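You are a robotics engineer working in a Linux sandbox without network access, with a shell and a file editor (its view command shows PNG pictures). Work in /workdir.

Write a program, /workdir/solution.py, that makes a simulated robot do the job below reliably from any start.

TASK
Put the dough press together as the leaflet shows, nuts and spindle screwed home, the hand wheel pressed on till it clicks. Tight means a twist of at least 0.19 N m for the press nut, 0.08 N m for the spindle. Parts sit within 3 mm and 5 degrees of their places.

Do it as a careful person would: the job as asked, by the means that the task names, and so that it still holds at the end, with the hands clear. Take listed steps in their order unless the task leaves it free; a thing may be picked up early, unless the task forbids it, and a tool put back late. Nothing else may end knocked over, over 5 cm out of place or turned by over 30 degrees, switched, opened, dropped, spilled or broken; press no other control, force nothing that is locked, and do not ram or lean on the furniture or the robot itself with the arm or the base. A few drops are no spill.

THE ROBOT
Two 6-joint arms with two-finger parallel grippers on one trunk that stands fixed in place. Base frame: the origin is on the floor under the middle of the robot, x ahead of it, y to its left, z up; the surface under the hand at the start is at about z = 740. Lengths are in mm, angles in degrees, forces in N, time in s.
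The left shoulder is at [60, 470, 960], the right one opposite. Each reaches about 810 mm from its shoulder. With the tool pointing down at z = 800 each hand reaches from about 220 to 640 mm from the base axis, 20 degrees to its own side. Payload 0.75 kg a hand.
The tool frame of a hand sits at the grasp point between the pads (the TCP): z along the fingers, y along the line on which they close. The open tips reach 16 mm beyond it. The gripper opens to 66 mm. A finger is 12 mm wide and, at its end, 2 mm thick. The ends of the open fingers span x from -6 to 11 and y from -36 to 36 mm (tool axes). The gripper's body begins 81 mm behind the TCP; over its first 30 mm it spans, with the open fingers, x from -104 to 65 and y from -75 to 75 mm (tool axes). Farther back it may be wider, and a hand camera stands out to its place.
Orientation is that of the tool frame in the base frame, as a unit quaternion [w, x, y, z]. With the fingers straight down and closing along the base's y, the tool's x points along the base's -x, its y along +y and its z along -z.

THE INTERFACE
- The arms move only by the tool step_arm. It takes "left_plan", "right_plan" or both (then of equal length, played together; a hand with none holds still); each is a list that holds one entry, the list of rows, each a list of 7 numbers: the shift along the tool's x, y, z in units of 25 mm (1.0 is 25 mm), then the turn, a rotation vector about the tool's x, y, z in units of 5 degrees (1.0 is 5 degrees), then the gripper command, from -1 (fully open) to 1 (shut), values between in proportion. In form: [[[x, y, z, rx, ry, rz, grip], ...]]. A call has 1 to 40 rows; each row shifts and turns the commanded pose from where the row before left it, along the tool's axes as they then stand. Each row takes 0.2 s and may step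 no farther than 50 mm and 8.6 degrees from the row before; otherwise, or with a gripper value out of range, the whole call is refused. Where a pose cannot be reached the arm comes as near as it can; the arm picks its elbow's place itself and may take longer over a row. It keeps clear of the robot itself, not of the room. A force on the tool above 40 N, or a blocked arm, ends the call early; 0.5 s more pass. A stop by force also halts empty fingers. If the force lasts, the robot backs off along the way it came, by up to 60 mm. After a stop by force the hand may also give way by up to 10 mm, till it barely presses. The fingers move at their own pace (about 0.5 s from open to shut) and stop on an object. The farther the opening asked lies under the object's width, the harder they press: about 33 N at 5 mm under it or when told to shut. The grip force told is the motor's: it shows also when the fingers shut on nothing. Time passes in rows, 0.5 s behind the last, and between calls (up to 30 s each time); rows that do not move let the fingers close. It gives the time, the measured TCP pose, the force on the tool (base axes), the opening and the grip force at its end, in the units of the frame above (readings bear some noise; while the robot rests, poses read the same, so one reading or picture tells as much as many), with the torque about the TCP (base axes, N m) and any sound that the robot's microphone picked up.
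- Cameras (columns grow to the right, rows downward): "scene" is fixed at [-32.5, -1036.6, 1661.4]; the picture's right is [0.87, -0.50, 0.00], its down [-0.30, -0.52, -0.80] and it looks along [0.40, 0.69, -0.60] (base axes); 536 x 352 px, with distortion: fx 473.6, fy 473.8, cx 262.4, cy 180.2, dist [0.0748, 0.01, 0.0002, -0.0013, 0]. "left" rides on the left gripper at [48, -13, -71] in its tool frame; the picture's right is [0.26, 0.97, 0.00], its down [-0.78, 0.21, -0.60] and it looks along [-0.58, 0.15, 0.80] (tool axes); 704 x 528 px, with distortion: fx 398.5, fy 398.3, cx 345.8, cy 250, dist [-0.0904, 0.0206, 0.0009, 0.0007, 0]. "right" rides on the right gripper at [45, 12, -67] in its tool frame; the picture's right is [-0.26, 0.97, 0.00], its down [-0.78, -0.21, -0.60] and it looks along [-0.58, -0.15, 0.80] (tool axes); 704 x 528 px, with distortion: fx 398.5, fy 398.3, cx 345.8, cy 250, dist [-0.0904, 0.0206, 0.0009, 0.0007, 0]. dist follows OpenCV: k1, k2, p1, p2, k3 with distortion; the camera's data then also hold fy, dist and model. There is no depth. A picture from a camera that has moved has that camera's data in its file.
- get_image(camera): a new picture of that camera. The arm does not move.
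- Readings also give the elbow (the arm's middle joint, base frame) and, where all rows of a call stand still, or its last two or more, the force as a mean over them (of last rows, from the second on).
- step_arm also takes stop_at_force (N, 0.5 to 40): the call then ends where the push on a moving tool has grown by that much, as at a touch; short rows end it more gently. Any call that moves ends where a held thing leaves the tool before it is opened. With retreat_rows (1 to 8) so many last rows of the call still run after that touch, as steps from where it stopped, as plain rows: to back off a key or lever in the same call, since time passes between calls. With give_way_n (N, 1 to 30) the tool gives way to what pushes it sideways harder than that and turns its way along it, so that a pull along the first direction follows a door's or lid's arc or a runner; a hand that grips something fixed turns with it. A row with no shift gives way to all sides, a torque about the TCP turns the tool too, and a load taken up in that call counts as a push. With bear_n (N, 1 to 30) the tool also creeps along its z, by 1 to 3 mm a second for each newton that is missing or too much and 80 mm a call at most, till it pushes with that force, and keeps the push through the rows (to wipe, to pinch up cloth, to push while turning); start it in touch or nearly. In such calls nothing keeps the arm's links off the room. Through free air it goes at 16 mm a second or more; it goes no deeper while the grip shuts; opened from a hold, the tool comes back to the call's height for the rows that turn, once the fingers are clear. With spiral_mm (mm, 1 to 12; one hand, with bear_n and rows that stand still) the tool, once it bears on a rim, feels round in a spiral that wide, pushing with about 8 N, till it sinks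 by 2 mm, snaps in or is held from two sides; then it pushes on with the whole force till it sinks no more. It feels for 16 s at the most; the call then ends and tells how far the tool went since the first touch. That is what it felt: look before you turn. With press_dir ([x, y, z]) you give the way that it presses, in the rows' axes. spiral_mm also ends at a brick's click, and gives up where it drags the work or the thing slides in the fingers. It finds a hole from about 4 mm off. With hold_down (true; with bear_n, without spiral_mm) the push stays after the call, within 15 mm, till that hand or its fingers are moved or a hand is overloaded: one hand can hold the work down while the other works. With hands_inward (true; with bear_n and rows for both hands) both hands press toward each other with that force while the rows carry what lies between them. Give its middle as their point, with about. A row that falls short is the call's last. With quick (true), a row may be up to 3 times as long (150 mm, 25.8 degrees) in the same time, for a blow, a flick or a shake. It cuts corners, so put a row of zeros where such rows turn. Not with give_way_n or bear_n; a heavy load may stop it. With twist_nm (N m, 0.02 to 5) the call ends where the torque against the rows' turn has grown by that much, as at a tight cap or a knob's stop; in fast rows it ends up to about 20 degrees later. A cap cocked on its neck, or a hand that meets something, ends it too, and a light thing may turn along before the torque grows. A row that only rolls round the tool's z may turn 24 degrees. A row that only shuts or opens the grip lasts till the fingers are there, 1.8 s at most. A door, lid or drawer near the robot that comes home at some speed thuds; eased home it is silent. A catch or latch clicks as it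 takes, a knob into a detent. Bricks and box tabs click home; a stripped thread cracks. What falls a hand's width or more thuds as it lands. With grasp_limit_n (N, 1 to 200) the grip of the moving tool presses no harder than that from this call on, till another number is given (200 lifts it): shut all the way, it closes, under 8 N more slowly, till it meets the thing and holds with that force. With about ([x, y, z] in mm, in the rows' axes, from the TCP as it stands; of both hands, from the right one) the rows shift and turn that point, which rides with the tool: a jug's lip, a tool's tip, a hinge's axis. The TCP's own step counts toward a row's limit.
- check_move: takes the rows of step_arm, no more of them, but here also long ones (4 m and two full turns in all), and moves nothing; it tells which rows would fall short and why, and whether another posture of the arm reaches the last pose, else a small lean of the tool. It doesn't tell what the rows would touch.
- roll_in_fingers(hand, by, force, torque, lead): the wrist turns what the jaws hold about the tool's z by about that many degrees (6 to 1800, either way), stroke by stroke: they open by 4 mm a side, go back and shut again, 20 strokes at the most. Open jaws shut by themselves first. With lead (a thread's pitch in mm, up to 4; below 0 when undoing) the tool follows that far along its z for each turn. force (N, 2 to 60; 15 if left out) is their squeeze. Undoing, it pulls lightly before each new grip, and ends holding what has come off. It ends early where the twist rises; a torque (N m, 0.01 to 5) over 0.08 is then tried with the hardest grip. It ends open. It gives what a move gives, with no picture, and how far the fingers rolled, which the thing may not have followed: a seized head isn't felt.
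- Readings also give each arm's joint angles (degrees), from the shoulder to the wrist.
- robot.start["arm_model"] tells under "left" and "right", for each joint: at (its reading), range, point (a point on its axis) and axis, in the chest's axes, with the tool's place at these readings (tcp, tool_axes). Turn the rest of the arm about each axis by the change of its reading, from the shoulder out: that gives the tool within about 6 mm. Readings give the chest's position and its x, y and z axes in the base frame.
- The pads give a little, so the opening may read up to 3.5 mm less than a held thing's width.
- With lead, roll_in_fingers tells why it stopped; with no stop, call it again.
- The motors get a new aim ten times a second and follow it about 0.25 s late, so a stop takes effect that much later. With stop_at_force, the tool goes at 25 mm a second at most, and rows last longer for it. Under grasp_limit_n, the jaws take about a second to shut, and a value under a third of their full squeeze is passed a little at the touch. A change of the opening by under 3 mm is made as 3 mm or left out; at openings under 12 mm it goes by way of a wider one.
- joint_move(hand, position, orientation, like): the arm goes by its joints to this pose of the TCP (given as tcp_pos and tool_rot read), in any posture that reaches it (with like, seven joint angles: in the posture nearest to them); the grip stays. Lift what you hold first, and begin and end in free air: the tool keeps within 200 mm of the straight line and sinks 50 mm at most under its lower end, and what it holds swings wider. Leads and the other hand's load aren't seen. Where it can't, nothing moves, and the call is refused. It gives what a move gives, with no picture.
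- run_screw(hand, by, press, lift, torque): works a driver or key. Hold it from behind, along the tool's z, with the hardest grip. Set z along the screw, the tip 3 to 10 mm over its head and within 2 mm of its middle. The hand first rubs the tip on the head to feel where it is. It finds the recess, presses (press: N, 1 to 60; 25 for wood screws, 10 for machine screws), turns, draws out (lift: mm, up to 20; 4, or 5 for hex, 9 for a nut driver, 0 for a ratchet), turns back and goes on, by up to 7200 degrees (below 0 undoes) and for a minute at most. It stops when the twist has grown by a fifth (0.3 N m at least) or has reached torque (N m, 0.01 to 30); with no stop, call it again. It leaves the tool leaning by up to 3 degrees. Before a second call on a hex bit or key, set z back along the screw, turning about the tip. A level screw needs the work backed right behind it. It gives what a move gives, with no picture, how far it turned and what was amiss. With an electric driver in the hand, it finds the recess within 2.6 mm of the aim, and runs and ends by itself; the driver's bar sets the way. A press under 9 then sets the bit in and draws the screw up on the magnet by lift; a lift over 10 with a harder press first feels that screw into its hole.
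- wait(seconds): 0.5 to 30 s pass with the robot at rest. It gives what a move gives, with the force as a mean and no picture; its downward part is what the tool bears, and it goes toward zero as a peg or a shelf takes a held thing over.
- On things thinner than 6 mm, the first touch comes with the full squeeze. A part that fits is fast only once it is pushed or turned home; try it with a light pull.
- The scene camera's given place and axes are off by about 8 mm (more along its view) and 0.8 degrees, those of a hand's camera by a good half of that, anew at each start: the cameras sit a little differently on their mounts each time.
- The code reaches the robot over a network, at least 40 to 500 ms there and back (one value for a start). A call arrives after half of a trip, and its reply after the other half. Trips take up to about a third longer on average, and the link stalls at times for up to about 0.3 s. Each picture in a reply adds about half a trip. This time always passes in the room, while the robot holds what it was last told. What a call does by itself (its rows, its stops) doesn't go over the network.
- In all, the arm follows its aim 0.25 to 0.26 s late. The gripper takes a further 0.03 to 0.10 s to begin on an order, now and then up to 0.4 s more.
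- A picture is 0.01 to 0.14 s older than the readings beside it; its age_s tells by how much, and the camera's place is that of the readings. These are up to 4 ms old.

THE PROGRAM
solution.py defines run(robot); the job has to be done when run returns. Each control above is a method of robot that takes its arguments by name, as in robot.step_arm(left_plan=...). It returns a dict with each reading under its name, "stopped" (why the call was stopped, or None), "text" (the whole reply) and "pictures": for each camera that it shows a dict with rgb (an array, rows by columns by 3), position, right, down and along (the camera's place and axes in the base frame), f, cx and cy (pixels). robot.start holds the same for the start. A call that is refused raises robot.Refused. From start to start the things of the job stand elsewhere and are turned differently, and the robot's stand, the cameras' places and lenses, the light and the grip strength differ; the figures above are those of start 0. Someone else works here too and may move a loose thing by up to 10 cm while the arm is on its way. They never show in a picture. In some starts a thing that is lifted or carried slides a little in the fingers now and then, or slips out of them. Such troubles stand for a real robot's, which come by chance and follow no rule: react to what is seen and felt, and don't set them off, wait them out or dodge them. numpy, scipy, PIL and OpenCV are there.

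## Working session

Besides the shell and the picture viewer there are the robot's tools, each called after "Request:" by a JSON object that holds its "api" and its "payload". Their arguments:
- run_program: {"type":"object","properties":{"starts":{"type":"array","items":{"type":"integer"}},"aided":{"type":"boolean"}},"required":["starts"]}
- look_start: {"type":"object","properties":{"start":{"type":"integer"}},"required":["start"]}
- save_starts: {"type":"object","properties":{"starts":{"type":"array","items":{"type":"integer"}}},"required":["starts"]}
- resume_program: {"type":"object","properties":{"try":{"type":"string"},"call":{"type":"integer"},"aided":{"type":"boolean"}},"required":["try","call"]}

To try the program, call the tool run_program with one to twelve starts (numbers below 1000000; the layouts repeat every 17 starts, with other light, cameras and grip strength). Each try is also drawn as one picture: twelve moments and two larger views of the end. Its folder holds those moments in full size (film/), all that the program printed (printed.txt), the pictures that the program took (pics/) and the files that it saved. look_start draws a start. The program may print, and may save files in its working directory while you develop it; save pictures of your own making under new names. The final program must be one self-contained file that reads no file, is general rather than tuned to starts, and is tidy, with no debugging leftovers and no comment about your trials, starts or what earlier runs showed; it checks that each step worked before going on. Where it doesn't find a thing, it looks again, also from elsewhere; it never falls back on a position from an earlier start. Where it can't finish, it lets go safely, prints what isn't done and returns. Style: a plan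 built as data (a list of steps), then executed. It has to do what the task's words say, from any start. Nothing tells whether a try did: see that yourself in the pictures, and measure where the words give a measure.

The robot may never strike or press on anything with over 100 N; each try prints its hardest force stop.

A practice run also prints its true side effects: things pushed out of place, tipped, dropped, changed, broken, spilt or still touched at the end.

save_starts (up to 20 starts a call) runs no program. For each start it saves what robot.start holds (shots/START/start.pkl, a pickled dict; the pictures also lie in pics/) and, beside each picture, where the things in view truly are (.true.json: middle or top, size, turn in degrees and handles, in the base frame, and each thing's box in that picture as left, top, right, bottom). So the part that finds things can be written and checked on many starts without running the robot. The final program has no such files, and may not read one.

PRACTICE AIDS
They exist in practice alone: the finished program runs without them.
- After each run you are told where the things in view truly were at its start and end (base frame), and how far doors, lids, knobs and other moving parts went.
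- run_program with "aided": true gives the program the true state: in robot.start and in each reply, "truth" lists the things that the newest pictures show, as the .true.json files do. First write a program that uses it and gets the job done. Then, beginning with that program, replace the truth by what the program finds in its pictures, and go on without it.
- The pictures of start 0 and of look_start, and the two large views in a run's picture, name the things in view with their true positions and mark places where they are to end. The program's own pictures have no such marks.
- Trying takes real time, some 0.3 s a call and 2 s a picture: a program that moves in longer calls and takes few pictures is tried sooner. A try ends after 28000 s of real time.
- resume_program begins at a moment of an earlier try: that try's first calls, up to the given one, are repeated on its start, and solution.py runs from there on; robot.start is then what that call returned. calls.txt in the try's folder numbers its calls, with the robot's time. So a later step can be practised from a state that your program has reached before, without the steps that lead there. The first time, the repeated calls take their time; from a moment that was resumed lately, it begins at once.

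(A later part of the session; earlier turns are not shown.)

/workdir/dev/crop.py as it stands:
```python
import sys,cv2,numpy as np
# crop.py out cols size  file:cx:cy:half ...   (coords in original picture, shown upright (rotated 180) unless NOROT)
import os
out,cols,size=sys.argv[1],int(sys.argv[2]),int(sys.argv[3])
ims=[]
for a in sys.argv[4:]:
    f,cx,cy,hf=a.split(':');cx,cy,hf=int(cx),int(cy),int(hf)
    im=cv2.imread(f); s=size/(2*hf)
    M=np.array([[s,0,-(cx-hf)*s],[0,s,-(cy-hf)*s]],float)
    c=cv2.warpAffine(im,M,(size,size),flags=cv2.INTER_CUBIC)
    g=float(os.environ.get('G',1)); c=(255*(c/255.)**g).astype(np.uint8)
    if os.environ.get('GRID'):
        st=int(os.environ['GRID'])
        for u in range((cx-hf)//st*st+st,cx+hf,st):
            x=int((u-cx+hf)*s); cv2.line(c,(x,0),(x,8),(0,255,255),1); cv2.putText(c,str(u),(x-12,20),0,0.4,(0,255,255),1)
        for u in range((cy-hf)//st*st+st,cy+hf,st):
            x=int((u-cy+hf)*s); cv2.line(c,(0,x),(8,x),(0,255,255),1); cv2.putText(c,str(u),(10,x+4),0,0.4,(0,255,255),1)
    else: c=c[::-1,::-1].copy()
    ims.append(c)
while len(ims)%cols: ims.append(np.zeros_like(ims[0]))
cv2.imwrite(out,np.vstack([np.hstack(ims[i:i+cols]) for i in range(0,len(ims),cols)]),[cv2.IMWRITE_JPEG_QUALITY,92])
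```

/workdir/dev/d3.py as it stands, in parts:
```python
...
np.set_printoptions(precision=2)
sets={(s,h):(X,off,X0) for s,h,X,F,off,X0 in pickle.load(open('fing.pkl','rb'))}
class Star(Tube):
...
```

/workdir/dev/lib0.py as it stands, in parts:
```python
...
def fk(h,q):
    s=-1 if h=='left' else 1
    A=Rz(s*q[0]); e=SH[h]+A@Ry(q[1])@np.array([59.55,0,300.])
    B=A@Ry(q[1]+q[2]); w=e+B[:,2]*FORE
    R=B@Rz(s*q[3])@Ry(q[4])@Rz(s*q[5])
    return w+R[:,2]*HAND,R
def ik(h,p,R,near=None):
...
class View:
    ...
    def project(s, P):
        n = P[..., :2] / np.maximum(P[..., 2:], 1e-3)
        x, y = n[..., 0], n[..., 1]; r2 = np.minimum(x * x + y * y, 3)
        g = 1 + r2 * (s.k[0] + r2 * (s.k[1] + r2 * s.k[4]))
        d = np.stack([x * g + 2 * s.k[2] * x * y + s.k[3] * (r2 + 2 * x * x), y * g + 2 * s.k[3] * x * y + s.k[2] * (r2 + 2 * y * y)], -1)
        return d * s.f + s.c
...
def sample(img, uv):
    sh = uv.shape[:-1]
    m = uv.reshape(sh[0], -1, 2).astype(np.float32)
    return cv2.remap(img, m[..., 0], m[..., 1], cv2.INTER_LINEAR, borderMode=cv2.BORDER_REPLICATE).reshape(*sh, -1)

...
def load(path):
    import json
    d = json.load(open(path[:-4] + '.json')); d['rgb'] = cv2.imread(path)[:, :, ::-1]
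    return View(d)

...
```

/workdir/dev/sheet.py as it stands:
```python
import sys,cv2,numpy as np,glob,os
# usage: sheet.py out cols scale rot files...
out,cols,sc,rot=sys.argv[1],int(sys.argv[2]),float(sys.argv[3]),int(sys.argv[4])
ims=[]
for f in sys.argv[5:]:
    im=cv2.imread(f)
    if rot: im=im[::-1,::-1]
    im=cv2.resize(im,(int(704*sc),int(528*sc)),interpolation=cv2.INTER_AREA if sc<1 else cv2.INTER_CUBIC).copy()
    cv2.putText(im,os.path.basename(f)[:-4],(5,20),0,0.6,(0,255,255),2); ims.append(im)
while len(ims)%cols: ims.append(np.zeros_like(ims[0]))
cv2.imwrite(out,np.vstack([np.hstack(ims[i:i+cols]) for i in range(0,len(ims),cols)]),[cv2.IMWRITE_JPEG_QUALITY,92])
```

View /workdir/dev/v.jpg

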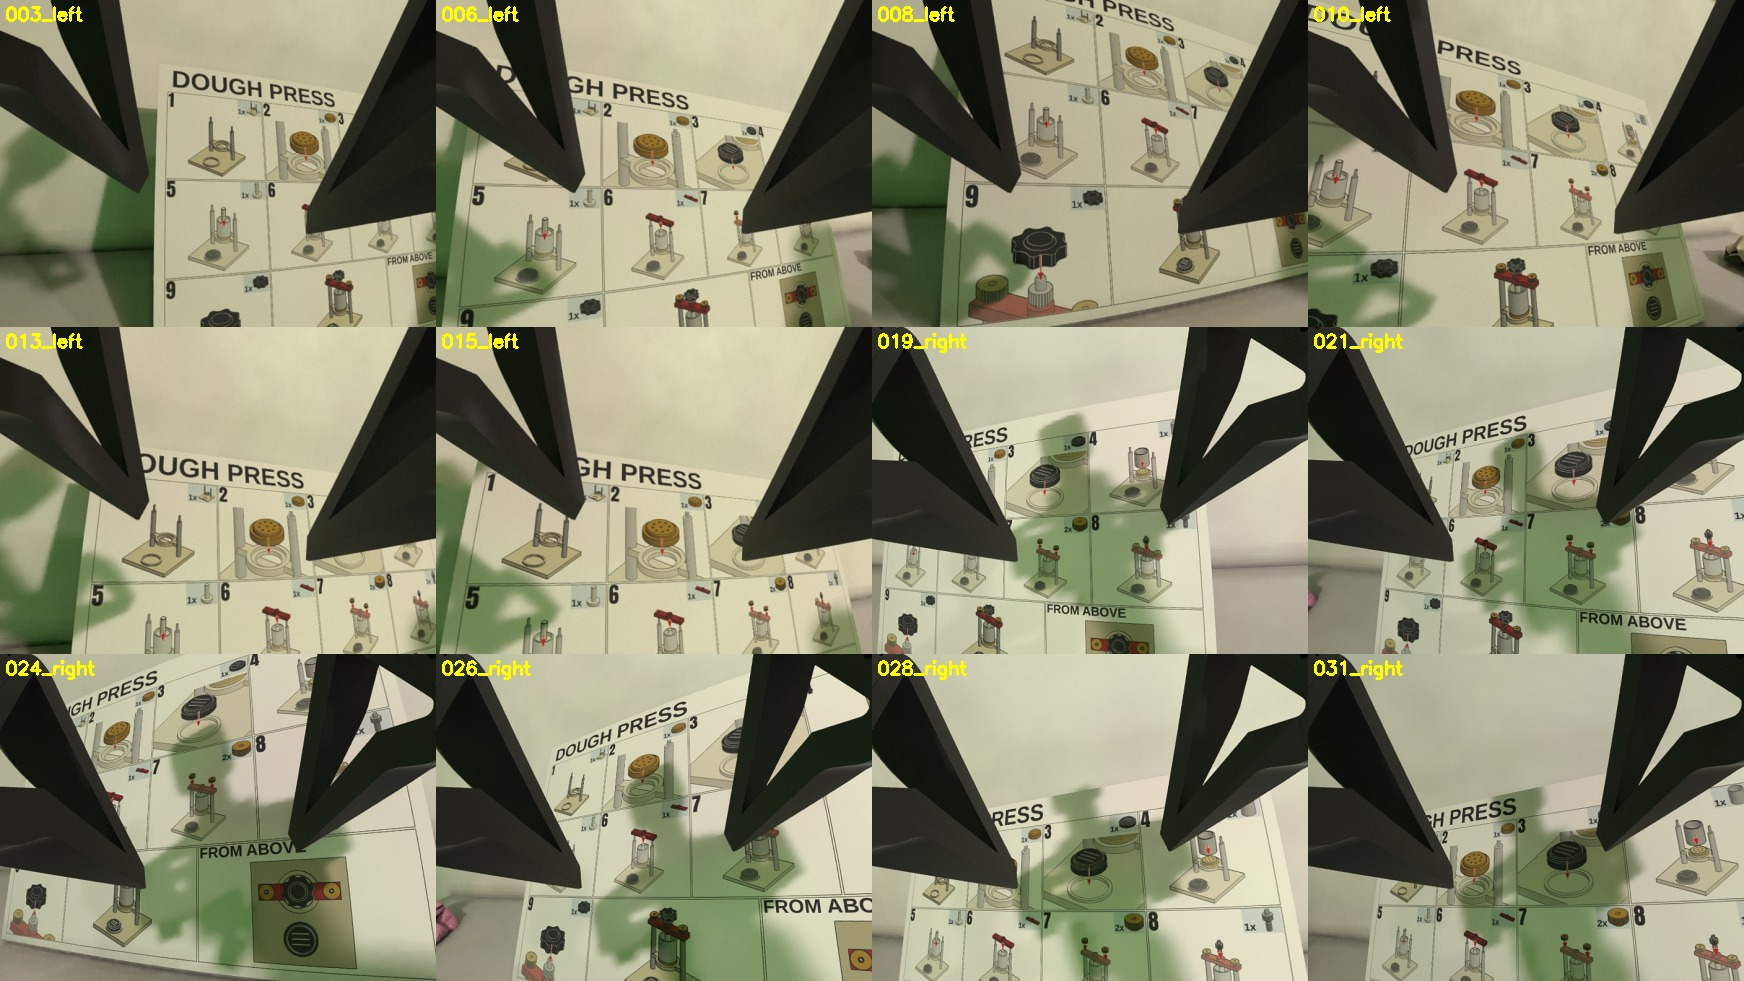

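```bash
mkdir -p /workdir/src; cd /workdir/src; cat > 10_math.py <<'E'
"""Puts the dough press together as its leaflet shows.

Lengths are in mm and angles in degrees; poses are 4 x 4 matrices.  Things are found by fitting their
edges in the hand cameras' pictures, and the same fits teach the program how far each arm's readings are off.
"""
from collections import namedtuple

import cv2
import numpy as np

cv2.setNumThreads(1)
norm = np.linalg.norm


# ---------------------------------------------------------------- poses

def turn(axis, angle):
    """Rotation about the x (0), y (1) or z (2) axis; angle may be an array."""
    c, s = np.cos(np.radians(angle)), np.sin(np.radians(angle))
    i, j = (axis + 1) % 3, (axis + 2) % 3
    R = np.zeros(np.shape(angle) + (3, 3))
    R[..., axis, axis], R[..., i, i], R[..., j, j], R[..., i, j], R[..., j, i] = 1, c, c, -s, s
    return R


def Rx(angle):
    return turn(0, angle)


def Ry(angle):
    return turn(1, angle)


def Rz(angle):
    return turn(2, angle)


def frame(R=np.eye(3), p=(0, 0, 0)):
    T = np.zeros(np.broadcast_shapes(np.shape(R)[:-2], np.shape(p)[:-1]) + (4, 4))
    T[..., :3, :3], T[..., :3, 3], T[..., 3, 3] = R, p, 1
    return T


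def shift(x=0, y=0, z=0):
    return frame(p=(x, y, z))


def inv(T):
    R = np.swapaxes(T[..., :3, :3], -1, -2)
    return frame(R, -(R @ T[..., :3, 3:])[..., 0])


def apply(T, P):
    if T.ndim == 2:
        return np.asarray(P, float) @ T[:3, :3].T + T[:3, 3]
    return np.asarray(P, float) @ np.swapaxes(T[..., :3, :3], -1, -2) + T[..., None, :3, 3]


def nudge(x):
    """The pose made of the shift x[:3] and the rotation vector x[3:]."""
    return frame(cv2.Rodrigues(np.radians(np.asarray(x[3:], float)))[0], x[:3])


def rotvec(R):
    v = np.array([R[2, 1] - R[1, 2], R[0, 2] - R[2, 0], R[1, 0] - R[0, 1]]) / 2
    angle = np.arctan2(norm(v), (np.trace(R) - 1) / 2)
    if angle > 3:
        return np.degrees(cv2.Rodrigues(np.ascontiguousarray(R))[0][:, 0])
    return np.degrees(v / np.sinc(angle / np.pi))


def between(A, B):
    """The nudge that leads from pose A to pose B, in A's axes."""
    D = inv(A) @ B
    return np.r_[D[:3, 3], rotvec(D[:3, :3])]


def heading(v):
    v = np.asarray(v, float)
    return np.degrees(np.arctan2(v[..., 1], v[..., 0]))


def wrap(angle, period=360):
    return (angle + period / 2) % period - period / 2


def lean(T):
    return np.degrees(np.arccos(np.clip(T[..., 2, 2], -1, 1)))


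def from_quaternion(q):
    v = np.asarray(q[1:], float)
    return cv2.Rodrigues(2 * np.arctan2(norm(v), q[0]) * v / max(norm(v), 1e-12))[0]


def to_quaternion(R):
    v = np.radians(rotvec(R))
    return [float(np.cos(norm(v) / 2))] + (v / 2 * np.sinc(norm(v) / 2 / np.pi)).tolist()


# ---------------------------------------------------------------- the arms' geometry

TABLE, TRAY_FLOOR = 740.0, 744.0
SIDE = {'left': 1, 'right': -1}
SHOULDER = {hand: np.array([60, 470 * side, 960.0]) for hand, side in SIDE.items()}
UPPER_ARM, FOREARM, HAND = np.array([59.55, 0, 300]), 300.0, 199.7
JOINT_MIN = np.array([-170, -98, 27, -120, 14, -171])
JOINT_MAX = np.array([170, 66, 168, 120, 122, 171])
DOWN = np.diag([-1.0, 1, -1])


def forward(hand, q, elbow=False):
    """The tool's pose at the joint angles q (one set or many)."""
    q, s = np.asarray(q, float), -SIDE[hand]
    waist = Rz(s * q[..., 0])
    middle = SHOULDER[hand] + waist @ Ry(q[..., 1]) @ UPPER_ARM
    fore = waist @ Ry(q[..., 1] + q[..., 2])
    R = fore @ Rz(s * q[..., 3]) @ Ry(q[..., 4]) @ Rz(s * q[..., 5])
    T = frame(R, middle + fore[..., 2] * FOREARM + R[..., 2] * HAND)
    return (T, middle) if elbow else T


def inverse(hand, T):
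    """The joint angles for one tool pose or many; beyond reach they are those of the stretched arm."""
    s, upper = -SIDE[hand], norm(UPPER_ARM)
    bend = np.degrees(np.arctan2(UPPER_ARM[0], UPPER_ARM[2]))
    w = T[..., :3, 3] - T[..., :3, 2] * HAND - SHOULDER[hand]
    d = np.maximum(norm(w, axis=-1), 10)
    at_shoulder = np.degrees(np.arccos(np.clip((upper ** 2 + d * d - FOREARM ** 2) / (2 * upper * d), -1, 1)))
    at_elbow = np.degrees(np.arccos(np.clip((d * d - upper ** 2 - FOREARM ** 2) / (2 * upper * FOREARM), -1, 1)))
    q1 = np.degrees(np.arctan2(np.hypot(w[..., 0], w[..., 1]), w[..., 2])) - at_shoulder - bend
    q2 = at_elbow + bend
    M = np.swapaxes(Rz(heading(w)) @ Ry(q1 + q2), -1, -2) @ T[..., :3, :3]
    roll = heading(np.stack([-M[..., 2, 0], M[..., 2, 1]], -1))
    return np.stack([s * heading(w), q1, q2, s * heading(M[..., :2, 2]), lean(M), s * roll], -1)


def slack(q):
    """How many degrees the joints have left to their nearest limit."""
    return np.minimum(q - JOINT_MIN, JOINT_MAX - q).min(-1)


def pointing(hand, p, pitch=0, roll=0):
    """A tool pose at p that leans outward from the hand's shoulder by pitch."""
    p = np.asarray(p, float)
    return frame(Rz(heading(p - SHOULDER[hand])) @ Ry(-np.asarray(pitch, float)) @ DOWN @ Rz(roll), p)
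E
cat > ../dev/e6.py <<'E'
import pickle
np.set_printoptions(precision=2,suppress=True,linewidth=200)
def say(*a):
    with open('log.txt','a') as f: print(*a,file=f)
class A:
    def __init__(s,robot,h):
        s.r=robot;s.h=h;s.take(robot.start);s.cmd=s.q.copy();s.g=-1
    def take(s,r):
        s.last=r;s.T=frame(from_quaternion(r[s.h+'_tool_rot']),r[s.h+'_tcp_pos']);s.q=inverse(s.h,s.T)
    def play(s,Q,**k):
        Ts=forward(s.h,np.vstack([s.cmd,Q]));rows=[(between(a,b)/[25,25,25,5,5,5]).tolist()+[s.g] for a,b in zip(Ts,Ts[1:])]
        for i in range(0,len(rows),40): r=s.r.step_arm(**{s.h+'_plan':[rows[i:i+40]]},**k)
        s.cmd=np.array(Q[-1]);s.take(r);return r
    def go(s,q):
        n=int(max(2,abs(q-s.cmd).max()/3.5));t=np.linspace(0,1,n+1)[1:,None]
        return s.play(s.cmd+t*(q-s.cmd))
def extra(r): return [l for l in r['text'].split('\n') if not l.startswith(('t:','left_','right_','chest','left j','right j'))]
def run(robot):
    L,R=A(robot,'left'),A(robot,'right'); out=[]
    L.go(inverse('left',pointing('left',(330,330,1000),10)))
    q0=inverse('right',pointing('right',(330,-130,960),0)); R.go(q0)
    for step,n in ((0.15,14),(0.5,6)):
      for d in (1,-1,-1,1):
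        for i in range(n):
            r=R.play([R.cmd+d*step*np.array([1,1,-1,1,1,1])]); say('st',step,d,R.cmd-q0,R.q-q0,R.q-R.cmd,r['t'],r['right_contact_force'])
        R.take(robot.wait(seconds=4)); say('wait',R.q-R.cmd)
    # joint_move
    for p in [(330,-200,980),(332,-200,980),(350,-250,1000)]:
        T=pointing('right',p,10,20); t0=R.last['t']
        r=robot.joint_move(hand='right',position=list(map(float,p)),orientation=to_quaternion(T[:3,:3])); R.take(r);R.cmd=inverse('right',T)
        say('jm',R.q-R.cmd,r['t']-t0,extra(r))
        for i in range(2): r=R.play([R.cmd]);say('  still',R.q-R.cmd,r['t'])
        q=R.cmd.copy()
        for d in (3,-3):
            R.play([R.cmd+d*k/6 for k in range(1,7)]);say('  ramp',d,R.q-R.cmd)
    r=robot.check_move(right_plan=[[[0,0,0,0,0,0,-1]]]);say(r)
    r=robot.check_move(right_plan=[[[-20,0,0,0,0,0,-1]]]);say(r)
    # table edge
    for h,a in (('left',L),('right',R)):
        a.go(inverse(h,pointing(h,(230,SIDE[h]*200,1020),-20)));out.append(('edge',h,robot.get_image(camera=h)['pictures'][h]))
        a.go(inverse(h,pointing(h,(330,SIDE[h]*330,1000),10)))
    # the left gripper seen by the right camera
    R.go(inverse('right',pointing('right',(300,-230,1080),65)))
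    for g in (0,):
      L.g=g
      for roll in range(-165,170,30):
        L.go(inverse('left',pointing('left',(400,-10,980),15,roll)));L.play([L.cmd]*2)
        out.append(('grip',L.q.copy(),L.last['left_finger_gap'],robot.get_image(camera='right')['pictures']['right']))
    pickle.dump(out,open('log.pkl','wb'))
E
cat 10_math.py ../dev/e6.py > ../solution.py; cd ..; python -c "
from solution import *
for h,T in [('right',pointing('right',(300,-230,1080),65)),('left',pointing('left',(400,-10,980),15,165)),('left',pointing('left',(230,200,1020),-20))]:
    q=inverse(h,T);print(q,between(T,forward(h,q)),to_quaternion(T[:3,:3]),abs(from_quaternion(to_quaternion(T[:3,:3]))-T[:3,:3]).max())
"
```

```text
[ 45.   -37.01 140.7    0.    11.31   0.  ] [ 0.  0.  0. -0. -0.  0.] [0.49640011097796105, -0.3227519333110307, 0.7791920946816271, 0.20561565833058096] 3.3306690738754696e-16
[  54.69   39.62   46.6     0.     78.78 -165.  ] [ 0.  0.  0. -0.  0. -0.] [0.07457609163446477, 0.932570911768667, -0.3365626355784185, 0.10712372945334539] 2.6367796834847468e-15
[ 57.8    6.02  92.5    0.   101.48   0.  ] [ 0.  0. -0.  0.  0. -0.] [0.15201969536819274, -0.4759723346264182, -0.8621465345654598, -0.08392676466543533] 1.7208456881689926e-15
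```

```bash
cd /workdir; sed -i "s/pointing('right',(300,-230,1080),65)/pointing('right',(275,-200,1130),45)/" dev/e6.py; cat src/10_math.py dev/e6.py > solution.py; python -c "
from solution import *
print(inverse('right',pointing('right',(275,-200,1130),45)))"
```

```text
[ 51.47 -29.39 115.46   0.    48.94  -0.  ]
```

Request:
{"api": "run_program", "payload": {"starts": [7,13]}}

```text
start 7: the program ran to its end; ended at 216 s after 151 calls; force stops 0; side effects: none; picture: runs/008_start7/film.png
truly, at the start (base frame, mm): press stand middle [406.0, 27.0, 823.0], turned -73.0 degrees; ribbon die middle [461.0, 357.0, 752.0], turned 140.0 degrees; noodle die middle [402.0, 201.0, 752.0], turned 95.0 degrees; press barrel middle [582.0, 354.0, 773.0], turned -121.0 degrees; piston middle [532.0, 220.0, 776.0], turned 108.0 degrees; yoke middle [572.0, -345.0, 754.0], turned -125.0 degrees; press nut middle [323.0, -125.0, 747.0], turned -73.0 degrees; press nut middle [334.0, -187.0, 747.0], turned 32.0 degrees; spindle middle [394.0, -385.0, 754.0], turned 1.0 degrees; hand wheel middle [481.0, -194.0, 752.0], turned -171.0 degrees; yoke tray middle [510.0, -290.0, 752.0], turned -90.0 degrees; barrel tray middle [510.0, 270.0, 747.0], turned -90.0 degrees; press leaflet middle [777.0, -25.0, 873.0], turned -91.0 degrees
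truly, at the end (base frame, mm): press stand middle [406.0, 27.0, 823.0], turned -73.0 degrees; ribbon die middle [461.0, 357.0, 752.0], turned 140.0 degrees; noodle die middle [402.0, 201.0, 752.0], turned 95.0 degrees; press barrel middle [582.0, 354.0, 773.0], turned -121.0 degrees; piston middle [532.0, 220.0, 776.0], turned 108.0 degrees; yoke middle [572.0, -345.0, 754.0], turned -125.0 degrees; press nut middle [323.0, -125.0, 747.0], turned -73.0 degrees; press nut middle [334.0, -187.0, 747.0], turned 32.0 degrees; spindle middle [394.0, -385.0, 754.0], turned 1.0 degrees; hand wheel middle [481.0, -194.0, 752.0], turned -171.0 degrees; yoke tray middle [510.0, -290.0, 752.0], turned -90.0 degrees; barrel tray middle [510.0, 270.0, 747.0], turned -90.0 degrees; press leaflet middle [777.0, -25.0, 873.0], turned -91.0 degrees

start 13: the program ran to its end; ended at 205 s after 151 calls; force stops 0; side effects: none; picture: runs/008_start13/film.png
truly, at the start (base frame, mm): press stand middle [411.0, -28.0, 823.0], turned -68.0 degrees; ribbon die middle [450.0, 304.0, 752.0], turned 111.0 degrees; noodle die middle [488.0, 188.0, 752.0], turned -1.0 degrees; press barrel middle [596.0, 271.0, 773.0], turned -29.0 degrees; piston middle [396.0, 203.0, 776.0], turned 40.0 degrees; yoke middle [605.0, -167.0, 755.0], turned -92.0 degrees; press nut middle [412.0, -229.0, 751.0], turned -53.0 degrees; press nut middle [271.0, -241.0, 747.0], turned -91.0 degrees; spindle middle [524.0, -380.0, 754.0], turned 145.0 degrees; hand wheel middle [505.0, -303.0, 752.0], turned 113.0 degrees; barrel tray middle [509.0, 231.0, 747.0], turned -89.0 degrees; yoke tray middle [516.0, -280.0, 752.0], turned -92.0 degrees
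truly, at the end (base frame, mm): press stand middle [411.0, -28.0, 823.0], turned -68.0 degrees; ribbon die middle [450.0, 304.0, 752.0], turned 111.0 degrees; noodle die middle [488.0, 188.0, 752.0], turned -1.0 degrees; press barrel middle [596.0, 271.0, 773.0], turned -29.0 degrees; piston middle [396.0, 203.0, 776.0], turned 40.0 degrees; yoke middle [605.0, -167.0, 755.0], turned -92.0 degrees; press nut middle [412.0, -229.0, 751.0], turned -53.0 degrees; press nut middle [271.0, -241.0, 747.0], turned -91.0 degrees; spindle middle [524.0, -380.0, 754.0], turned 145.0 degrees; hand wheel middle [505.0, -303.0, 752.0], turned 113.0 degrees; barrel tray middle [509.0, 231.0, 747.0], turned -89.0 degrees; yoke tray middle [516.0, -280.0, 752.0], turned -92.0 degrees; press leaflet middle [780.0, -10.0, 873.0], turned -90.0 degrees
```

```bash
cd /workdir; cat runs/008_start7/log.txt | awk 'NR<=32 || NR>60' | sed -E 's/\] \[[^]]*\] \[/] [/' | cut -c1-220; python dev/sheet.py dev/v.jpg 5 0.5 1 $(ls runs/008_start7/pics/*.png | tail -14)
```

```text
st 0.15 1 [ 0.15  0.15 -0.15  0.15  0.15  0.15] [-0.19  0.61  0.22 -0.26 -0.41 -0.06] 7.9 [6.6, 6.4, -2.3]
st 0.15 1 [ 0.3  0.3 -0.3  0.3  0.3  0.3] [-0.3   0.4   0.44 -0.36 -0.47 -0.18] 8.8 [-0.2, -0.3, -4.8]
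st 0.15 1 [ 0.45  0.45 -0.45  0.45  0.45  0.45] [-0.06  0.36  0.38 -0.56 -0.37  0.07] 9.8 [-0.2, -1.6, -4.8]
st 0.15 1 [ 0.6  0.6 -0.6  0.6  0.6  0.6] [-0.11  0.19  0.02 -0.6   0.22  0.  ] 10.8 [-5.4, -8.4, -4.7]
st 0.15 1 [ 0.75  0.75 -0.75  0.75  0.75  0.75] [ 0.   -0.06  0.14 -0.17  0.04  0.08] 11.8 [-6.2, -8.4, -4.3]
st 0.15 1 [ 0.9  0.9 -0.9  0.9  0.9  0.9] [-0.07 -0.18  0.21 -0.32 -0.05 -0.1 ] 12.8 [-5.7, -7.5, -3.1]
st 0.15 1 [ 1.05  1.05 -1.05  1.05  1.05  1.05] [-0.03 -0.29  0.26 -0.47 -0.15 -0.06] 13.8 [-7.0, -9.7, -4.8]
st 0.15 1 [ 1.2  1.2 -1.2  1.2  1.2  1.2] [-0.11 -0.15 -0.02 -0.3   0.2  -0.21] 14.8 [-5.3, -7.7, -0.7]
st 0.15 1 [ 1.35  1.35 -1.35  1.35  1.35  1.35] [-0.05 -0.32  0.13 -0.34  0.01 -0.07] 15.8 [-6.2, -8.4, -1.2]
st 0.15 1 [ 1.5  1.5 -1.5  1.5  1.5  1.5] [-0.08 -0.29  0.2  -0.54 -0.08 -0.09] 16.8 [-7.4, -10.3, -1.8]
st 0.15 1 [ 1.65  1.65 -1.65  1.65  1.65  1.65] [-0.19 -0.12 -0.07 -0.47  0.27 -0.09] 17.8 [-8.4, -11.0, -4.0]
st 0.15 1 [ 1.8  1.8 -1.8  1.8  1.8  1.8] [-0.03 -0.26  0.03 -0.62  0.16 -0.07] 18.7 [-3.2, -5.9, 0.6]
st 0.15 1 [ 1.95  1.95 -1.95  1.95  1.95  1.95] [-0.03 -0.43  0.23 -0.76 -0.02 -0.08] 19.7 [0.4, 0.2, 1.7]
st 0.15 1 [ 2.1  2.1 -2.1  2.1  2.1  2.1] [-0.12 -0.55  0.32 -0.23 -0.11 -0.31] 20.7 [-3.5, -3.4, -0.3]
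wait [-0.1  -0.5   0.31 -0.23 -0.15 -0.3 ]
st 0.15 -1 [ 1.95  1.95 -1.95  1.95  1.95  1.95] [ 0.03 -0.39  0.23 -0.23 -0.08 -0.13] 26.5 [-2.8, -5.2, -0.2]
st 0.15 -1 [ 1.8  1.8 -1.8  1.8  1.8  1.8] [ 0.16 -0.24  0.04 -0.09  0.11 -0.01] 27.5 [-3.4, -3.3, 0.6]
st 0.15 -1 [ 1.65  1.65 -1.65  1.65  1.65  1.65] [ 0.16 -0.03 -0.18 -0.2   0.28  0.05] 28.5 [-1.0, -0.2, 1.2]
st 0.15 -1 [ 1.5  1.5 -1.5  1.5  1.5  1.5] [ 0.26  0.13 -0.29 -0.16  0.18  0.17] 29.5 [3.1, 4.6, 3.3]
st 0.15 -1 [ 1.35  1.35 -1.35  1.35  1.35  1.35] [ 0.11  0.29 -0.49 -0.02  0.38  0.03] 30.5 [0.1, 1.2, 1.1]
st 0.15 -1 [ 1.2  1.2 -1.2  1.2  1.2  1.2] [ 0.21  0.45 -0.59 -0.13  0.47  0.19] 31.5 [6.8, 8.8, 3.5]
st 0.15 -1 [ 1.05  1.05 -1.05  1.05  1.05  1.05] [ 0.27  0.58 -0.7   0.02  0.59  0.4 ] 32.5 [5.4, 7.7, 1.7]
st 0.15 -1 [ 0.9  0.9 -0.9  0.9  0.9  0.9] [ 0.27  0.72 -0.3  -0.21  0.01  0.32] 33.6 [7.6, 10.1, 1.7]
st 0.15 -1 [ 0.75  0.75 -0.75  0.75  0.75  0.75] [ 0.11  0.85 -0.42 -0.06  0.15  0.17] 34.6 [7.6, 11.4, 0.0]
st 0.15 -1 [ 0.6  0.6 -0.6  0.6  0.6  0.6] [ 0.19  0.93 -0.33  0.03  0.03  0.15] 35.6 [9.3, 12.8, 1.7]
st 0.15 -1 [ 0.45  0.45 -0.45  0.45  0.45  0.45] [ 0.34  1.03 -0.45 -0.24  0.15  0.25] 36.6 [7.9, 11.3, -1.0]
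st 0.15 -1 [ 0.3  0.3 -0.3  0.3  0.3  0.3] [ 0.31  0.98 -0.52 -0.14  0.31  0.38] 37.6 [9.8, 13.8, 1.4]
st 0.15 -1 [ 0.15  0.15 -0.15  0.15  0.15  0.15] [ 0.14  0.84 -0.28  0.1   0.32  0.19] 38.5 [9.9, 14.3, 0.4]
st 0.15 -1 [0. 0. 0. 0. 0. 0.] [ 0.27  0.91 -0.28 -0.17  0.34  0.16] 39.5 [8.5, 11.6, 0.5]
wait [ 0.27  0.76 -0.11 -0.22  0.22  0.18]
st 0.15 -1 [-0.15 -0.15  0.15 -0.15 -0.15 -0.15] [ 0.29  1.04 -0.33 -0.07  0.31  0.2 ] 45.3 [8.5, 11.2, -0.4]
st 0.15 -1 [-0.3 -0.3  0.3 -0.3 -0.3 -0.3] [ 0.16  0.82 -0.17  0.08  0.26  0.17] 46.4 [10.5, 12.6, 1.6]
st 0.5 1 [ 0.5  0.5 -0.5  0.5  0.5  0.5] [-0.13 -0.6   0.87 -0.29 -0.61 -0.33] 82.4 [-8.2, -11.1, -4.0]
st 0.5 1 [ 1.  1. -1.  1.  1.  1.] [ 0.16 -0.39  0.28 -0.57 -0.07  0.43] 83.4 [-8.5, -12.1, -3.3]
st 0.5 1 [ 1.5  1.5 -1.5  1.5  1.5  1.5] [-0.12 -0.63  0.57 -0.28 -0.37  0.07] 84.4 [-6.3, -9.4, -1.4]
st 0.5 1 [ 2.  2. -2.  2.  2.  2.] [-0.07 -0.28  0.35 -0.49 -0.   -0.04] 85.4 [-7.9, -12.1, -3.7]
st 0.5 1 [ 2.5  2.5 -2.5  2.5  2.5  2.5] [-0.11 -0.29  0.33 -0.34 -0.29 -0.22] 86.4 [-9.1, -10.6, -3.8]
st 0.5 1 [ 3.  3. -3.  3.  3.  3.] [ 0.12 -0.41  0.39 -0.59 -0.35 -0.03] 87.3 [-8.3, -11.1, -4.1]
wait [ 0.13 -0.29  0.24 -0.53 -0.23  0.07]
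st 0.5 -1 [ 2.5  2.5 -2.5  2.5  2.5  2.5] [ 0.11  0.26 -0.1   0.1  -0.12  0.01] 93.1 [7.2, 9.6, 2.9]
st 0.5 -1 [ 2.  2. -2.  2.  2.  2.] [ 0.15  0.73 -0.18  0.11 -0.14  0.04] 94.1 [8.8, 13.3, 1.4]
st 0.5 -1 [ 1.5  1.5 -1.5  1.5  1.5  1.5] [ 0.28  0.98 -0.52  0.02  0.38  0.4 ] 95.1 [9.3, 13.2, 1.4]
st 0.5 -1 [ 1.  1. -1.  1.  1.  1.] [ 0.26  1.03 -0.62 -0.03  0.42  0.51] 96.0 [9.1, 12.4, -0.5]
st 0.5 -1 [ 0.5  0.5 -0.5  0.5  0.5  0.5] [ 0.43  1.05 -0.6  -0.18  0.43  0.31] 97.0 [9.7, 11.4, 0.8]
st 0.5 -1 [0. 0. 0. 0. 0. 0.] [ 0.22  1.25 -0.71 -0.22  0.33  0.23] 98.0 [9.8, 13.5, 1.3]
wait [ 0.18  1.03 -0.44 -0.22  0.28  0.18]
st 0.5 -1 [-0.5 -0.5  0.5 -0.5 -0.5 -0.5] [ 0.37  1.22 -0.69 -0.25  0.32  0.5 ] 103.9 [10.1, 13.0, 1.5]
st 0.5 -1 [-1. -1.  1. -1. -1. -1.] [ 0.22  1.16 -0.61 -0.05  0.16  0.44] 104.9 [10.5, 13.5, 1.0]
st 0.5 -1 [-1.5 -1.5  1.5 -1.5 -1.5 -1.5] [ 0.28  0.75 -0.32 -0.11  0.13  0.03] 105.8 [10.2, 12.0, 1.1]
st 0.5 -1 [-2. -2.  2. -2. -2. -2.] [ 0.13  1.02 -0.72  0.09  0.64  0.05] 106.8 [10.0, 12.0, 1.8]
st 0.5 -1 [-2.5 -2.5  2.5 -2.5 -2.5 -2.5] [ 0.01  0.76 -0.38  0.21  0.45  0.19] 107.8 [10.4, 11.9, 3.0]
st 0.5 -1 [-3. -3.  3. -3. -3. -3.] [ 0.06  0.71 -0.38  0.18  0.33 -0.13] 108.8 [9.9, 12.7, 1.7]
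wait [ 0.03  0.52 -0.1   0.14  0.14 -0.13]
st 0.5 1 [-2.5 -2.5  2.5 -2.5 -2.5 -2.5] [-0.24 -0.01  0.41 -0.17 -0.17 -0.46] 114.6 [-3.8, -6.0, -4.3]
st 0.5 1 [-2. -2.  2. -2. -2. -2.] [-0.14 -0.41  0.41 -0.49 -0.06  0.09] 115.5 [-7.3, -10.3, -3.5]
st 0.5 1 [-1.5 -1.5  1.5 -1.5 -1.5 -1.5] [-0.15 -0.46  0.41 -0.55 -0.07 -0.04] 116.5 [-7.4, -10.4, -3.8]
st 0.5 1 [-1. -1.  1. -1. -1. -1.] [-0.17 -0.66  0.86 -0.43 -0.58 -0.22] 117.5 [-7.7, -10.8, -3.9]
st 0.5 1 [-0.5 -0.5  0.5 -0.5 -0.5 -0.5] [-0.04 -0.66  0.83 -0.49 -0.36 -0.2 ] 118.5 [-8.6, -10.3, -3.5]
st 0.5 1 [0. 0. 0. 0. 0. 0.] [-0.19 -0.63  0.88 -0.26 -0.51 -0.02] 119.5 [-7.9, -11.2, -3.5]
wait [-0.18 -0.68  0.81 -0.2  -0.55 -0.02]
jm [ 0.24  1.32 -0.14 -0.12  0.32 -0.2 ] 1.2999999999999972 []
  still [ 0.15  1.26  0.01  0.06  0.27 -0.24] 126.6
  still [ 0.15  1.24  0.06  0.06  0.24 -0.24] 127.6
  ramp 3 [-0.04  0.06 -0.06 -0.21 -0.13  0.21]
  ramp -3 [0.17 1.44 0.84 0.25 0.21 0.18]
jm [ 0.21  1.09  1.1   0.18 -0.04 -0.08] 1.0 []
  still [ 0.21  1.06  1.04  0.11 -0.05 -0.05] 133.5
  still [ 0.14  1.01  1.01  0.23 -0.03 -0.16] 134.5
  ramp 3 [ 0.04  0.   -0.08 -0.32  0.01  0.37]
  ramp -3 [0.29 1.13 1.01 0.22 0.53 0.13]
jm [ 0.09  1.25 -0.    0.03 -0.28  0.08] 1.0999999999999943 []
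  still [ 0.14  1.24  0.04 -0.09 -0.26  0.17] 140.6
  still [ 0.14  1.19  0.1  -0.09 -0.27  0.17] 141.6
  ramp 3 [-0.17  0.4  -0.11 -0.15 -0.39 -0.16]
  ramp -3 [ 0.33  1.48  0.79 -0.    0.39  0.46]
{'stopped': None, 'text': 'every row is in reach', 'every row is in reach': '', 'pictures': {}}
{'stopped': None, 'text': 'right hand would fall short: row 1 (row 1: the arm is stretched; short by 276.0 mm and 0.0 degrees; no clear posture reaches the last pose from here)', 'right hand would fall short': 'row 1 (ro
```

View /workdir/dev/v.jpg

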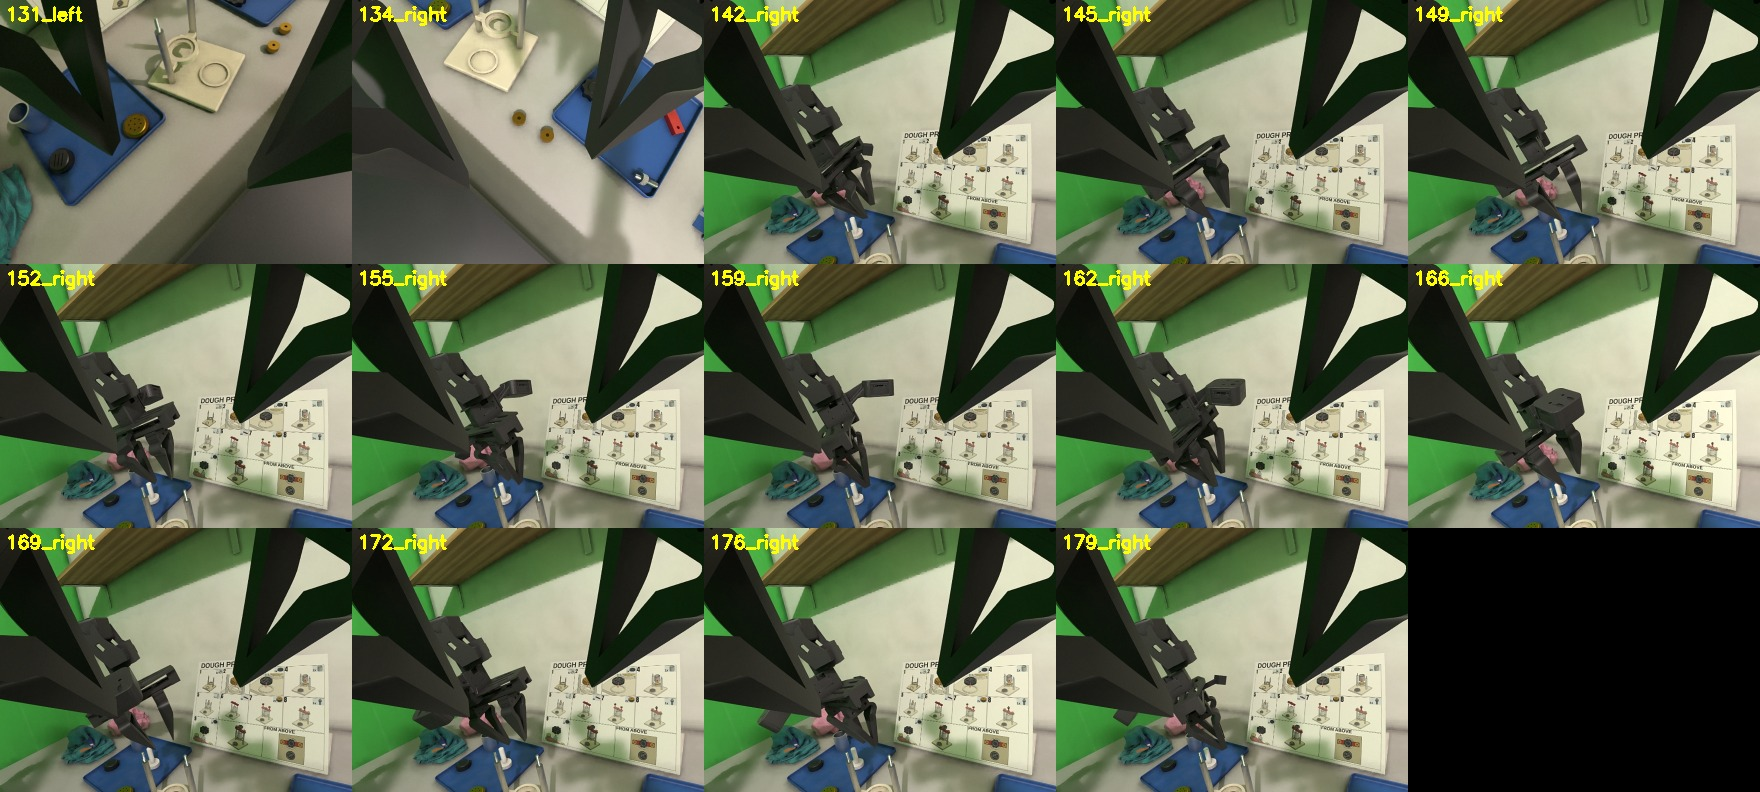

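```bash
cd /workdir; cat > dev/t1.py <<'E'
import sys,re; sys.path.insert(0,'/workdir'); exec(open('/workdir/src/10_math.py').read())
np.set_printoptions(precision=2,suppress=True,linewidth=200)
q0=inverse('right',pointing('right',(330,-130,960),0)); A=frame(Rz(heading(np.array([270,340]))))
for l in open('/workdir/runs/008_start13/log.txt'):
    if not l.startswith('st'): print(l[:60].strip()); continue
    v=[np.array(x.split(),float) for x in re.findall(r'\[([^\],]*)\]',l)]
    C,M=forward('right',q0+v[0]),forward('right',q0+v[1]); 
    print(l[:10],'cmd',A[:3,:3].T@(C[:3,3]-[330,-130,960]),'err',A[:3,:3].T@(M[:3,3]-C[:3,3]),'rot',A[:3,:3].T@rotvec(M[:3,:3]@C[:3,:3].T),v[1])
E
python dev/t1.py | sed -n '1,31p;61,76p'
```

```text
st 0.15 1  cmd [ 0.18  1.65 -0.37] err [ 1.42 -1.39  4.59] rot [-0.29 -0.72 -0.33] [ 0.1  -0.26 -0.44 -0.15  0.13  0.5 ]
st 0.15 1  cmd [ 0.36  3.29 -0.75] err [ 1.41 -1.52  4.92] rot [-0.43 -0.86 -0.15] [ 0.3  -0.22 -0.49 -0.15  0.15  0.55]
st 0.15 1  cmd [ 0.53  4.94 -1.12] err [-0.11 -2.11  1.53] rot [-0.23 -0.3  -0.11] [ 0.28  0.16 -0.32  0.21  0.31  0.45]
st 0.15 1  cmd [ 0.69  6.59 -1.49] err [-0.18 -2.25  1.55] rot [-0.43 -0.29 -0.08] [ 0.5   0.3  -0.46  0.16  0.47  0.68]
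st 0.15 1  cmd [ 0.85  8.24 -1.86] err [-0.25 -2.39  1.93] rot [-0.57 -0.45 -0.03] [ 0.7   0.32 -0.49  0.16  0.48  0.87]
st 0.15 1  cmd [ 1.    9.9  -2.23] err [-1.47 -2.36  0.5 ] rot [-0.21 -0.08 -0.15] [ 0.69  0.54 -0.46  0.68  0.74  0.89]
st 0.15 1  cmd [ 1.14 11.55 -2.59] err [-1.4  -2.69  0.81] rot [-0.45 -0.19  0.03] [ 0.91  0.62 -0.57  0.58  0.82  0.99]
st 0.15 1  cmd [ 1.28 13.21 -2.96] err [-1.8  -2.72  1.13] rot [-0.59 -0.34  0.07] [ 1.12  0.58 -0.5   0.59  0.79  1.19]
st 0.15 1  cmd [ 1.41 14.86 -3.33] err [-1.97 -3.02  0.33] rot [-0.33  0.07 -0.05] [ 1.11  1.   -0.89  1.01  1.32  1.24]
st 0.15 1  cmd [ 1.54 16.52 -3.69] err [-1.65 -3.23  0.08] rot [-0.47 -0.08 -0.03] [ 1.3   1.12 -0.95  1.01  1.26  1.44]
st 0.15 1  cmd [ 1.66 18.18 -4.06] err [-1.31 -2.67 -0.18] rot [-0.25 -0.03  0.01] [ 1.42  1.38 -1.21  1.39  1.46  1.47]
st 0.15 1  cmd [ 1.77 19.84 -4.42] err [-1.44 -3.2   0.13] rot [-0.39 -0.2   0.04] [ 1.57  1.38 -1.2   1.39  1.44  1.62]
st 0.15 1  cmd [ 1.88 21.5  -4.79] err [-0.95 -2.22 -0.  ] rot [-0.52 -0.36  0.23] [ 1.91  1.53 -1.33  1.4   1.41  1.8 ]
st 0.15 1  cmd [ 1.98 23.17 -5.15] err [-1.   -2.87  0.44] rot [-0.41 -0.    0.1 ] [ 1.92  1.88 -1.86  1.67  2.1   1.92]
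wait [-0.22 -0.15  0.04 -0.27  0.18 -0.25]
st 0.15 -1 cmd [ 1.88 21.5  -4.79] err [-0.64 -0.88  0.6 ] rot [-0.12  0.21  0.07] [ 1.89  1.94 -2.05  1.83  2.28  1.86]
st 0.15 -1 cmd [ 1.77 19.84 -4.42] err [ 0.69 -0.26  0.18] rot [-0.34 -0.09  0.19] [ 1.92  1.87 -1.95  1.45  1.8   1.81]
st 0.15 -1 cmd [ 1.66 18.18 -4.06] err [ 0.85  1.22 -0.14] rot [-0.3   0.12  0.17] [ 1.94  1.91 -2.02  1.35  1.88  1.85]
st 0.15 -1 cmd [ 1.54 16.52 -3.69] err [ 1.19  0.33 -0.69] rot [-0.17  0.27 -0.02] [ 1.61  1.94 -2.03  1.34  1.86  1.68]
st 0.15 -1 cmd [ 1.41 14.86 -3.33] err [ 1.33  0.83 -2.15] rot [-0.28  0.17  0.1 ] [ 1.58  1.82 -1.64  1.07  1.34  1.55]
st 0.15 -1 cmd [ 1.28 13.21 -2.96] err [ 0.85  0.87 -3.44] rot [-0.15  0.58 -0.08] [ 1.37  1.91 -1.59  1.07  1.46  1.49]
st 0.15 -1 cmd [ 1.14 11.55 -2.59] err [ 1.3   1.17 -3.63] rot [ 0.    0.74 -0.12] [ 1.19  1.96 -1.7   1.07  1.53  1.31]
st 0.15 -1 cmd [ 1.    9.9  -2.23] err [ 1.37  1.45 -5.63] rot [-0.07  0.73 -0.15] [ 1.11  1.91 -1.31  0.85  1.03  1.27]
st 0.15 -1 cmd [ 0.85  8.24 -1.86] err [ 1.32  1.58 -5.94] rot [ 0.08  0.9  -0.18] [ 0.91  1.87 -1.26  0.85  1.03  1.07]
st 0.15 -1 cmd [ 0.69  6.59 -1.49] err [ 1.41  1.98 -6.22] rot [ 0.02  0.9  -0.23] [ 0.84  1.75 -1.1   0.64  0.84  1.06]
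st 0.15 -1 cmd [ 0.53  4.94 -1.12] err [ 1.72  1.67 -6.25] rot [-0.04  0.88 -0.11] [ 0.68  1.65 -1.02  0.42  0.7   0.8 ]
st 0.15 -1 cmd [ 0.36  3.29 -0.75] err [ 1.89  1.91 -6.67] rot [-0.1   0.88 -0.14] [ 0.59  1.55 -0.86  0.21  0.49  0.75]
st 0.15 -1 cmd [ 0.18  1.65 -0.37] err [ 1.13  1.3  -5.92] rot [-0.01  0.93 -0.18] [ 0.32  1.25 -0.63  0.15  0.46  0.5 ]
st 0.15 -1 cmd [0. 0. 0.] err [ 1.31  1.92 -5.81] rot [-0.06  0.92 -0.21] [ 0.28  1.12 -0.53 -0.06  0.33  0.5 ]
wait [ 0.24  1.02 -0.48 -0.06  0.38  0.46]
st 0.15 -1 cmd [-0.19 -1.64  0.37] err [ 1.44  1.49 -5.98] rot [-0.12  0.92 -0.14] [ 0.1   1.   -0.39 -0.27  0.16  0.27]
st 0.5 1 [ cmd [ 0.58  5.49 -1.24] err [-1.4  -1.66  0.45] rot [-0.23  0.01  0.02] [ 0.39  0.22 -0.17  0.26  0.46  0.43]
st 0.5 1 [ cmd [ 1.1  11.   -2.47] err [-1.98 -2.45  1.64] rot [-0.29 -0.44 -0.03] [ 0.82  0.26 -0.22  0.69  0.53  0.92]
st 0.5 1 [ cmd [ 1.54 16.52 -3.69] err [-2.79 -2.69  0.52] rot [-0.27  0.06 -0.02] [ 1.28  0.98 -0.82  1.22  1.41  1.36]
st 0.5 1 [ cmd [ 1.91 22.06 -4.91] err [-1.64 -2.18  0.96] rot [-0.42 -0.35  0.07] [ 1.92  1.41 -1.31  1.56  1.57  1.94]
st 0.5 1 [ cmd [ 2.21 27.61 -6.11] err [-1.38 -2.46  0.57] rot [-0.27  0.09  0.08] [ 2.31  2.26 -2.25  2.22  2.6   2.3 ]
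st 0.5 1 [ cmd [ 2.44 33.17 -7.3 ] err [-2.2  -3.23  0.65] rot [-0.31  0.12 -0.28] [ 2.73  2.6  -2.52  2.69  3.05  3.09]
wait [-0.2  -0.35  0.32 -0.36  0.05  0.18]
st 0.5 -1  cmd [ 2.21 27.61 -6.11] err [-0.85  0.74 -0.41] rot [-0.22  0.45  0.08] [ 2.69  2.67 -2.67  2.3   2.95  2.68]
st 0.5 -1  cmd [ 1.91 22.06 -4.91] err [ 1.37  0.67 -2.65] rot [-0.01  0.48  0.09] [ 2.08  2.71 -2.55  2.    2.32  2.  ]
st 0.5 -1  cmd [ 1.54 16.52 -3.69] err [ 1.03  0.96 -5.51] rot [ 0.13  0.89 -0.02] [ 1.55  2.55 -1.99  1.66  1.83  1.54]
st 0.5 -1  cmd [ 1.1  11.   -2.47] err [ 1.25  2.1  -5.72] rot [-0.16  1.14 -0.13] [ 1.33  2.27 -1.78  0.87  1.65  1.5 ]
st 0.5 -1  cmd [ 0.58  5.49 -1.24] err [ 0.58  1.71 -5.79] rot [ 0.01  1.04 -0.34] [ 0.71  1.57 -0.96  0.53  0.93  1.05]
st 0.5 -1  cmd [0. 0. 0.] err [ 0.46  1.47 -6.24] rot [-0.17  0.72  0.14] [ 0.27  0.85 -0.04 -0.17 -0.09  0.17]
wait [ 0.28  0.7   0.1  -0.32 -0.13  0.31]
st 0.5 -1  cmd [-0.65 -5.47  1.25] err [ 0.65  1.75 -6.6 ] rot [-0.03  1.   -0.08] [-0.25  0.58  0.19 -0.54 -0.27 -0.16]
st 0.5 -1  cmd [ -1.38 -10.93   2.51] err [ 0.81  2.7  -5.55] rot [-0.14  0.75 -0.1 ] [-0.57 -0.11  0.77 -1.16 -0.9  -0.43]
```

```bash
cd /workdir/dev; cat > carve.py <<'E'
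from dims import *
sets={(s,h):(X,off,X0) for s,h,X,F,off,X0 in pickle.load(open('fing.pkl','rb'))}
out=pickle.load(open('../runs/008_start7/log.pkl','rb'))
def cam(pic,h):
    X,off,X0=sets[7,h]; v=View(pic); tool=v.T@inv(X0); q=ik(h,tool[:3,3],tool[:3,:3]); p,R=fk(h,q+off); return v,frame(R,p)@X
ims=[]
for _,h,pic in out[:2]:
    v,C=cam(pic,h); X,Y=np.meshgrid(np.arange(100,500,1.),np.arange(-300,300,1.)); P=np.stack([X,Y,X*0+740],-1)
    im=sample(v.rgb[:,:,::-1].copy(),v.project(apply(inv(C),P))); im[::10,::50]=255; ims.append(im)
g=np.stack(np.meshgrid(np.arange(-120,80,2.),np.arange(-90,91,2.),np.arange(-200,25,2.),indexing='ij'),-1); keep=np.zeros(g.shape[:3],int)
for _,q,gp,pic in out[2:]:
    v,C=cam(pic,'right'); p,R=fk('left',q+sets[7,'left'][1]); T=inv(C)@frame(R,p)
    bright=(v.rgb.max(2)>95)|(v.rgb[...,2].astype(int)-v.rgb[...,0]>25)|(v.rgb[...,1].astype(int)-v.rgb[...,0]>35)
    bright=cv2.erode(bright.astype(np.uint8),np.ones((2,2)))>0
    uv=v.project(apply(T,g)).round().astype(int); uv[...,0]=uv[...,0].clip(0,703); uv[...,1]=uv[...,1].clip(0,527)
    keep+=bright[uv[...,1],uv[...,0]]
k=keep<1
def show(a,x0,y0):
    im=cv2.resize((255-np.minimum(a,20)*8-(a>0)*60).astype(np.uint8),None,fx=6,fy=6,interpolation=cv2.INTER_NEAREST); im=cv2.cvtColor(im,cv2.COLOR_GRAY2BGR)
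    for u in range(-120,100,20):
        x=int((u-x0)*3+3); cv2.line(im,(x,0),(x,1000),(0,0,255) if u==0 else (255,150,0),1); cv2.putText(im,str(u),(x,12),0,0.4,(0,0,255))
    for u in range(-200,30,20):
        x=int((u-y0)*3+3); cv2.line(im,(0,x),(1000,x),(255,150,0),1); cv2.putText(im,str(u),(0,x),0,0.4,(0,0,255))
    return im
a=np.hstack([show(k.sum(1).T,-120,-200),show(k.sum(0).T,-90,-200)])
b=np.hstack(ims); b=cv2.resize(b,(int(b.shape[1]*a.shape[0]/b.shape[0]),a.shape[0]))
cv2.imwrite('v.jpg',np.hstack([a,b])); print(gp)
E
python carve.py;  P=../runs/008_start7/pics; G=0.55 python crop.py v2.jpg 4 420 $P/149_right.png:380:210:120 $P/159_right.png:400:210:120 $P/169_right.png:400:210:120 $P/179_right.png:420:200:120
```

```text
33.0
```

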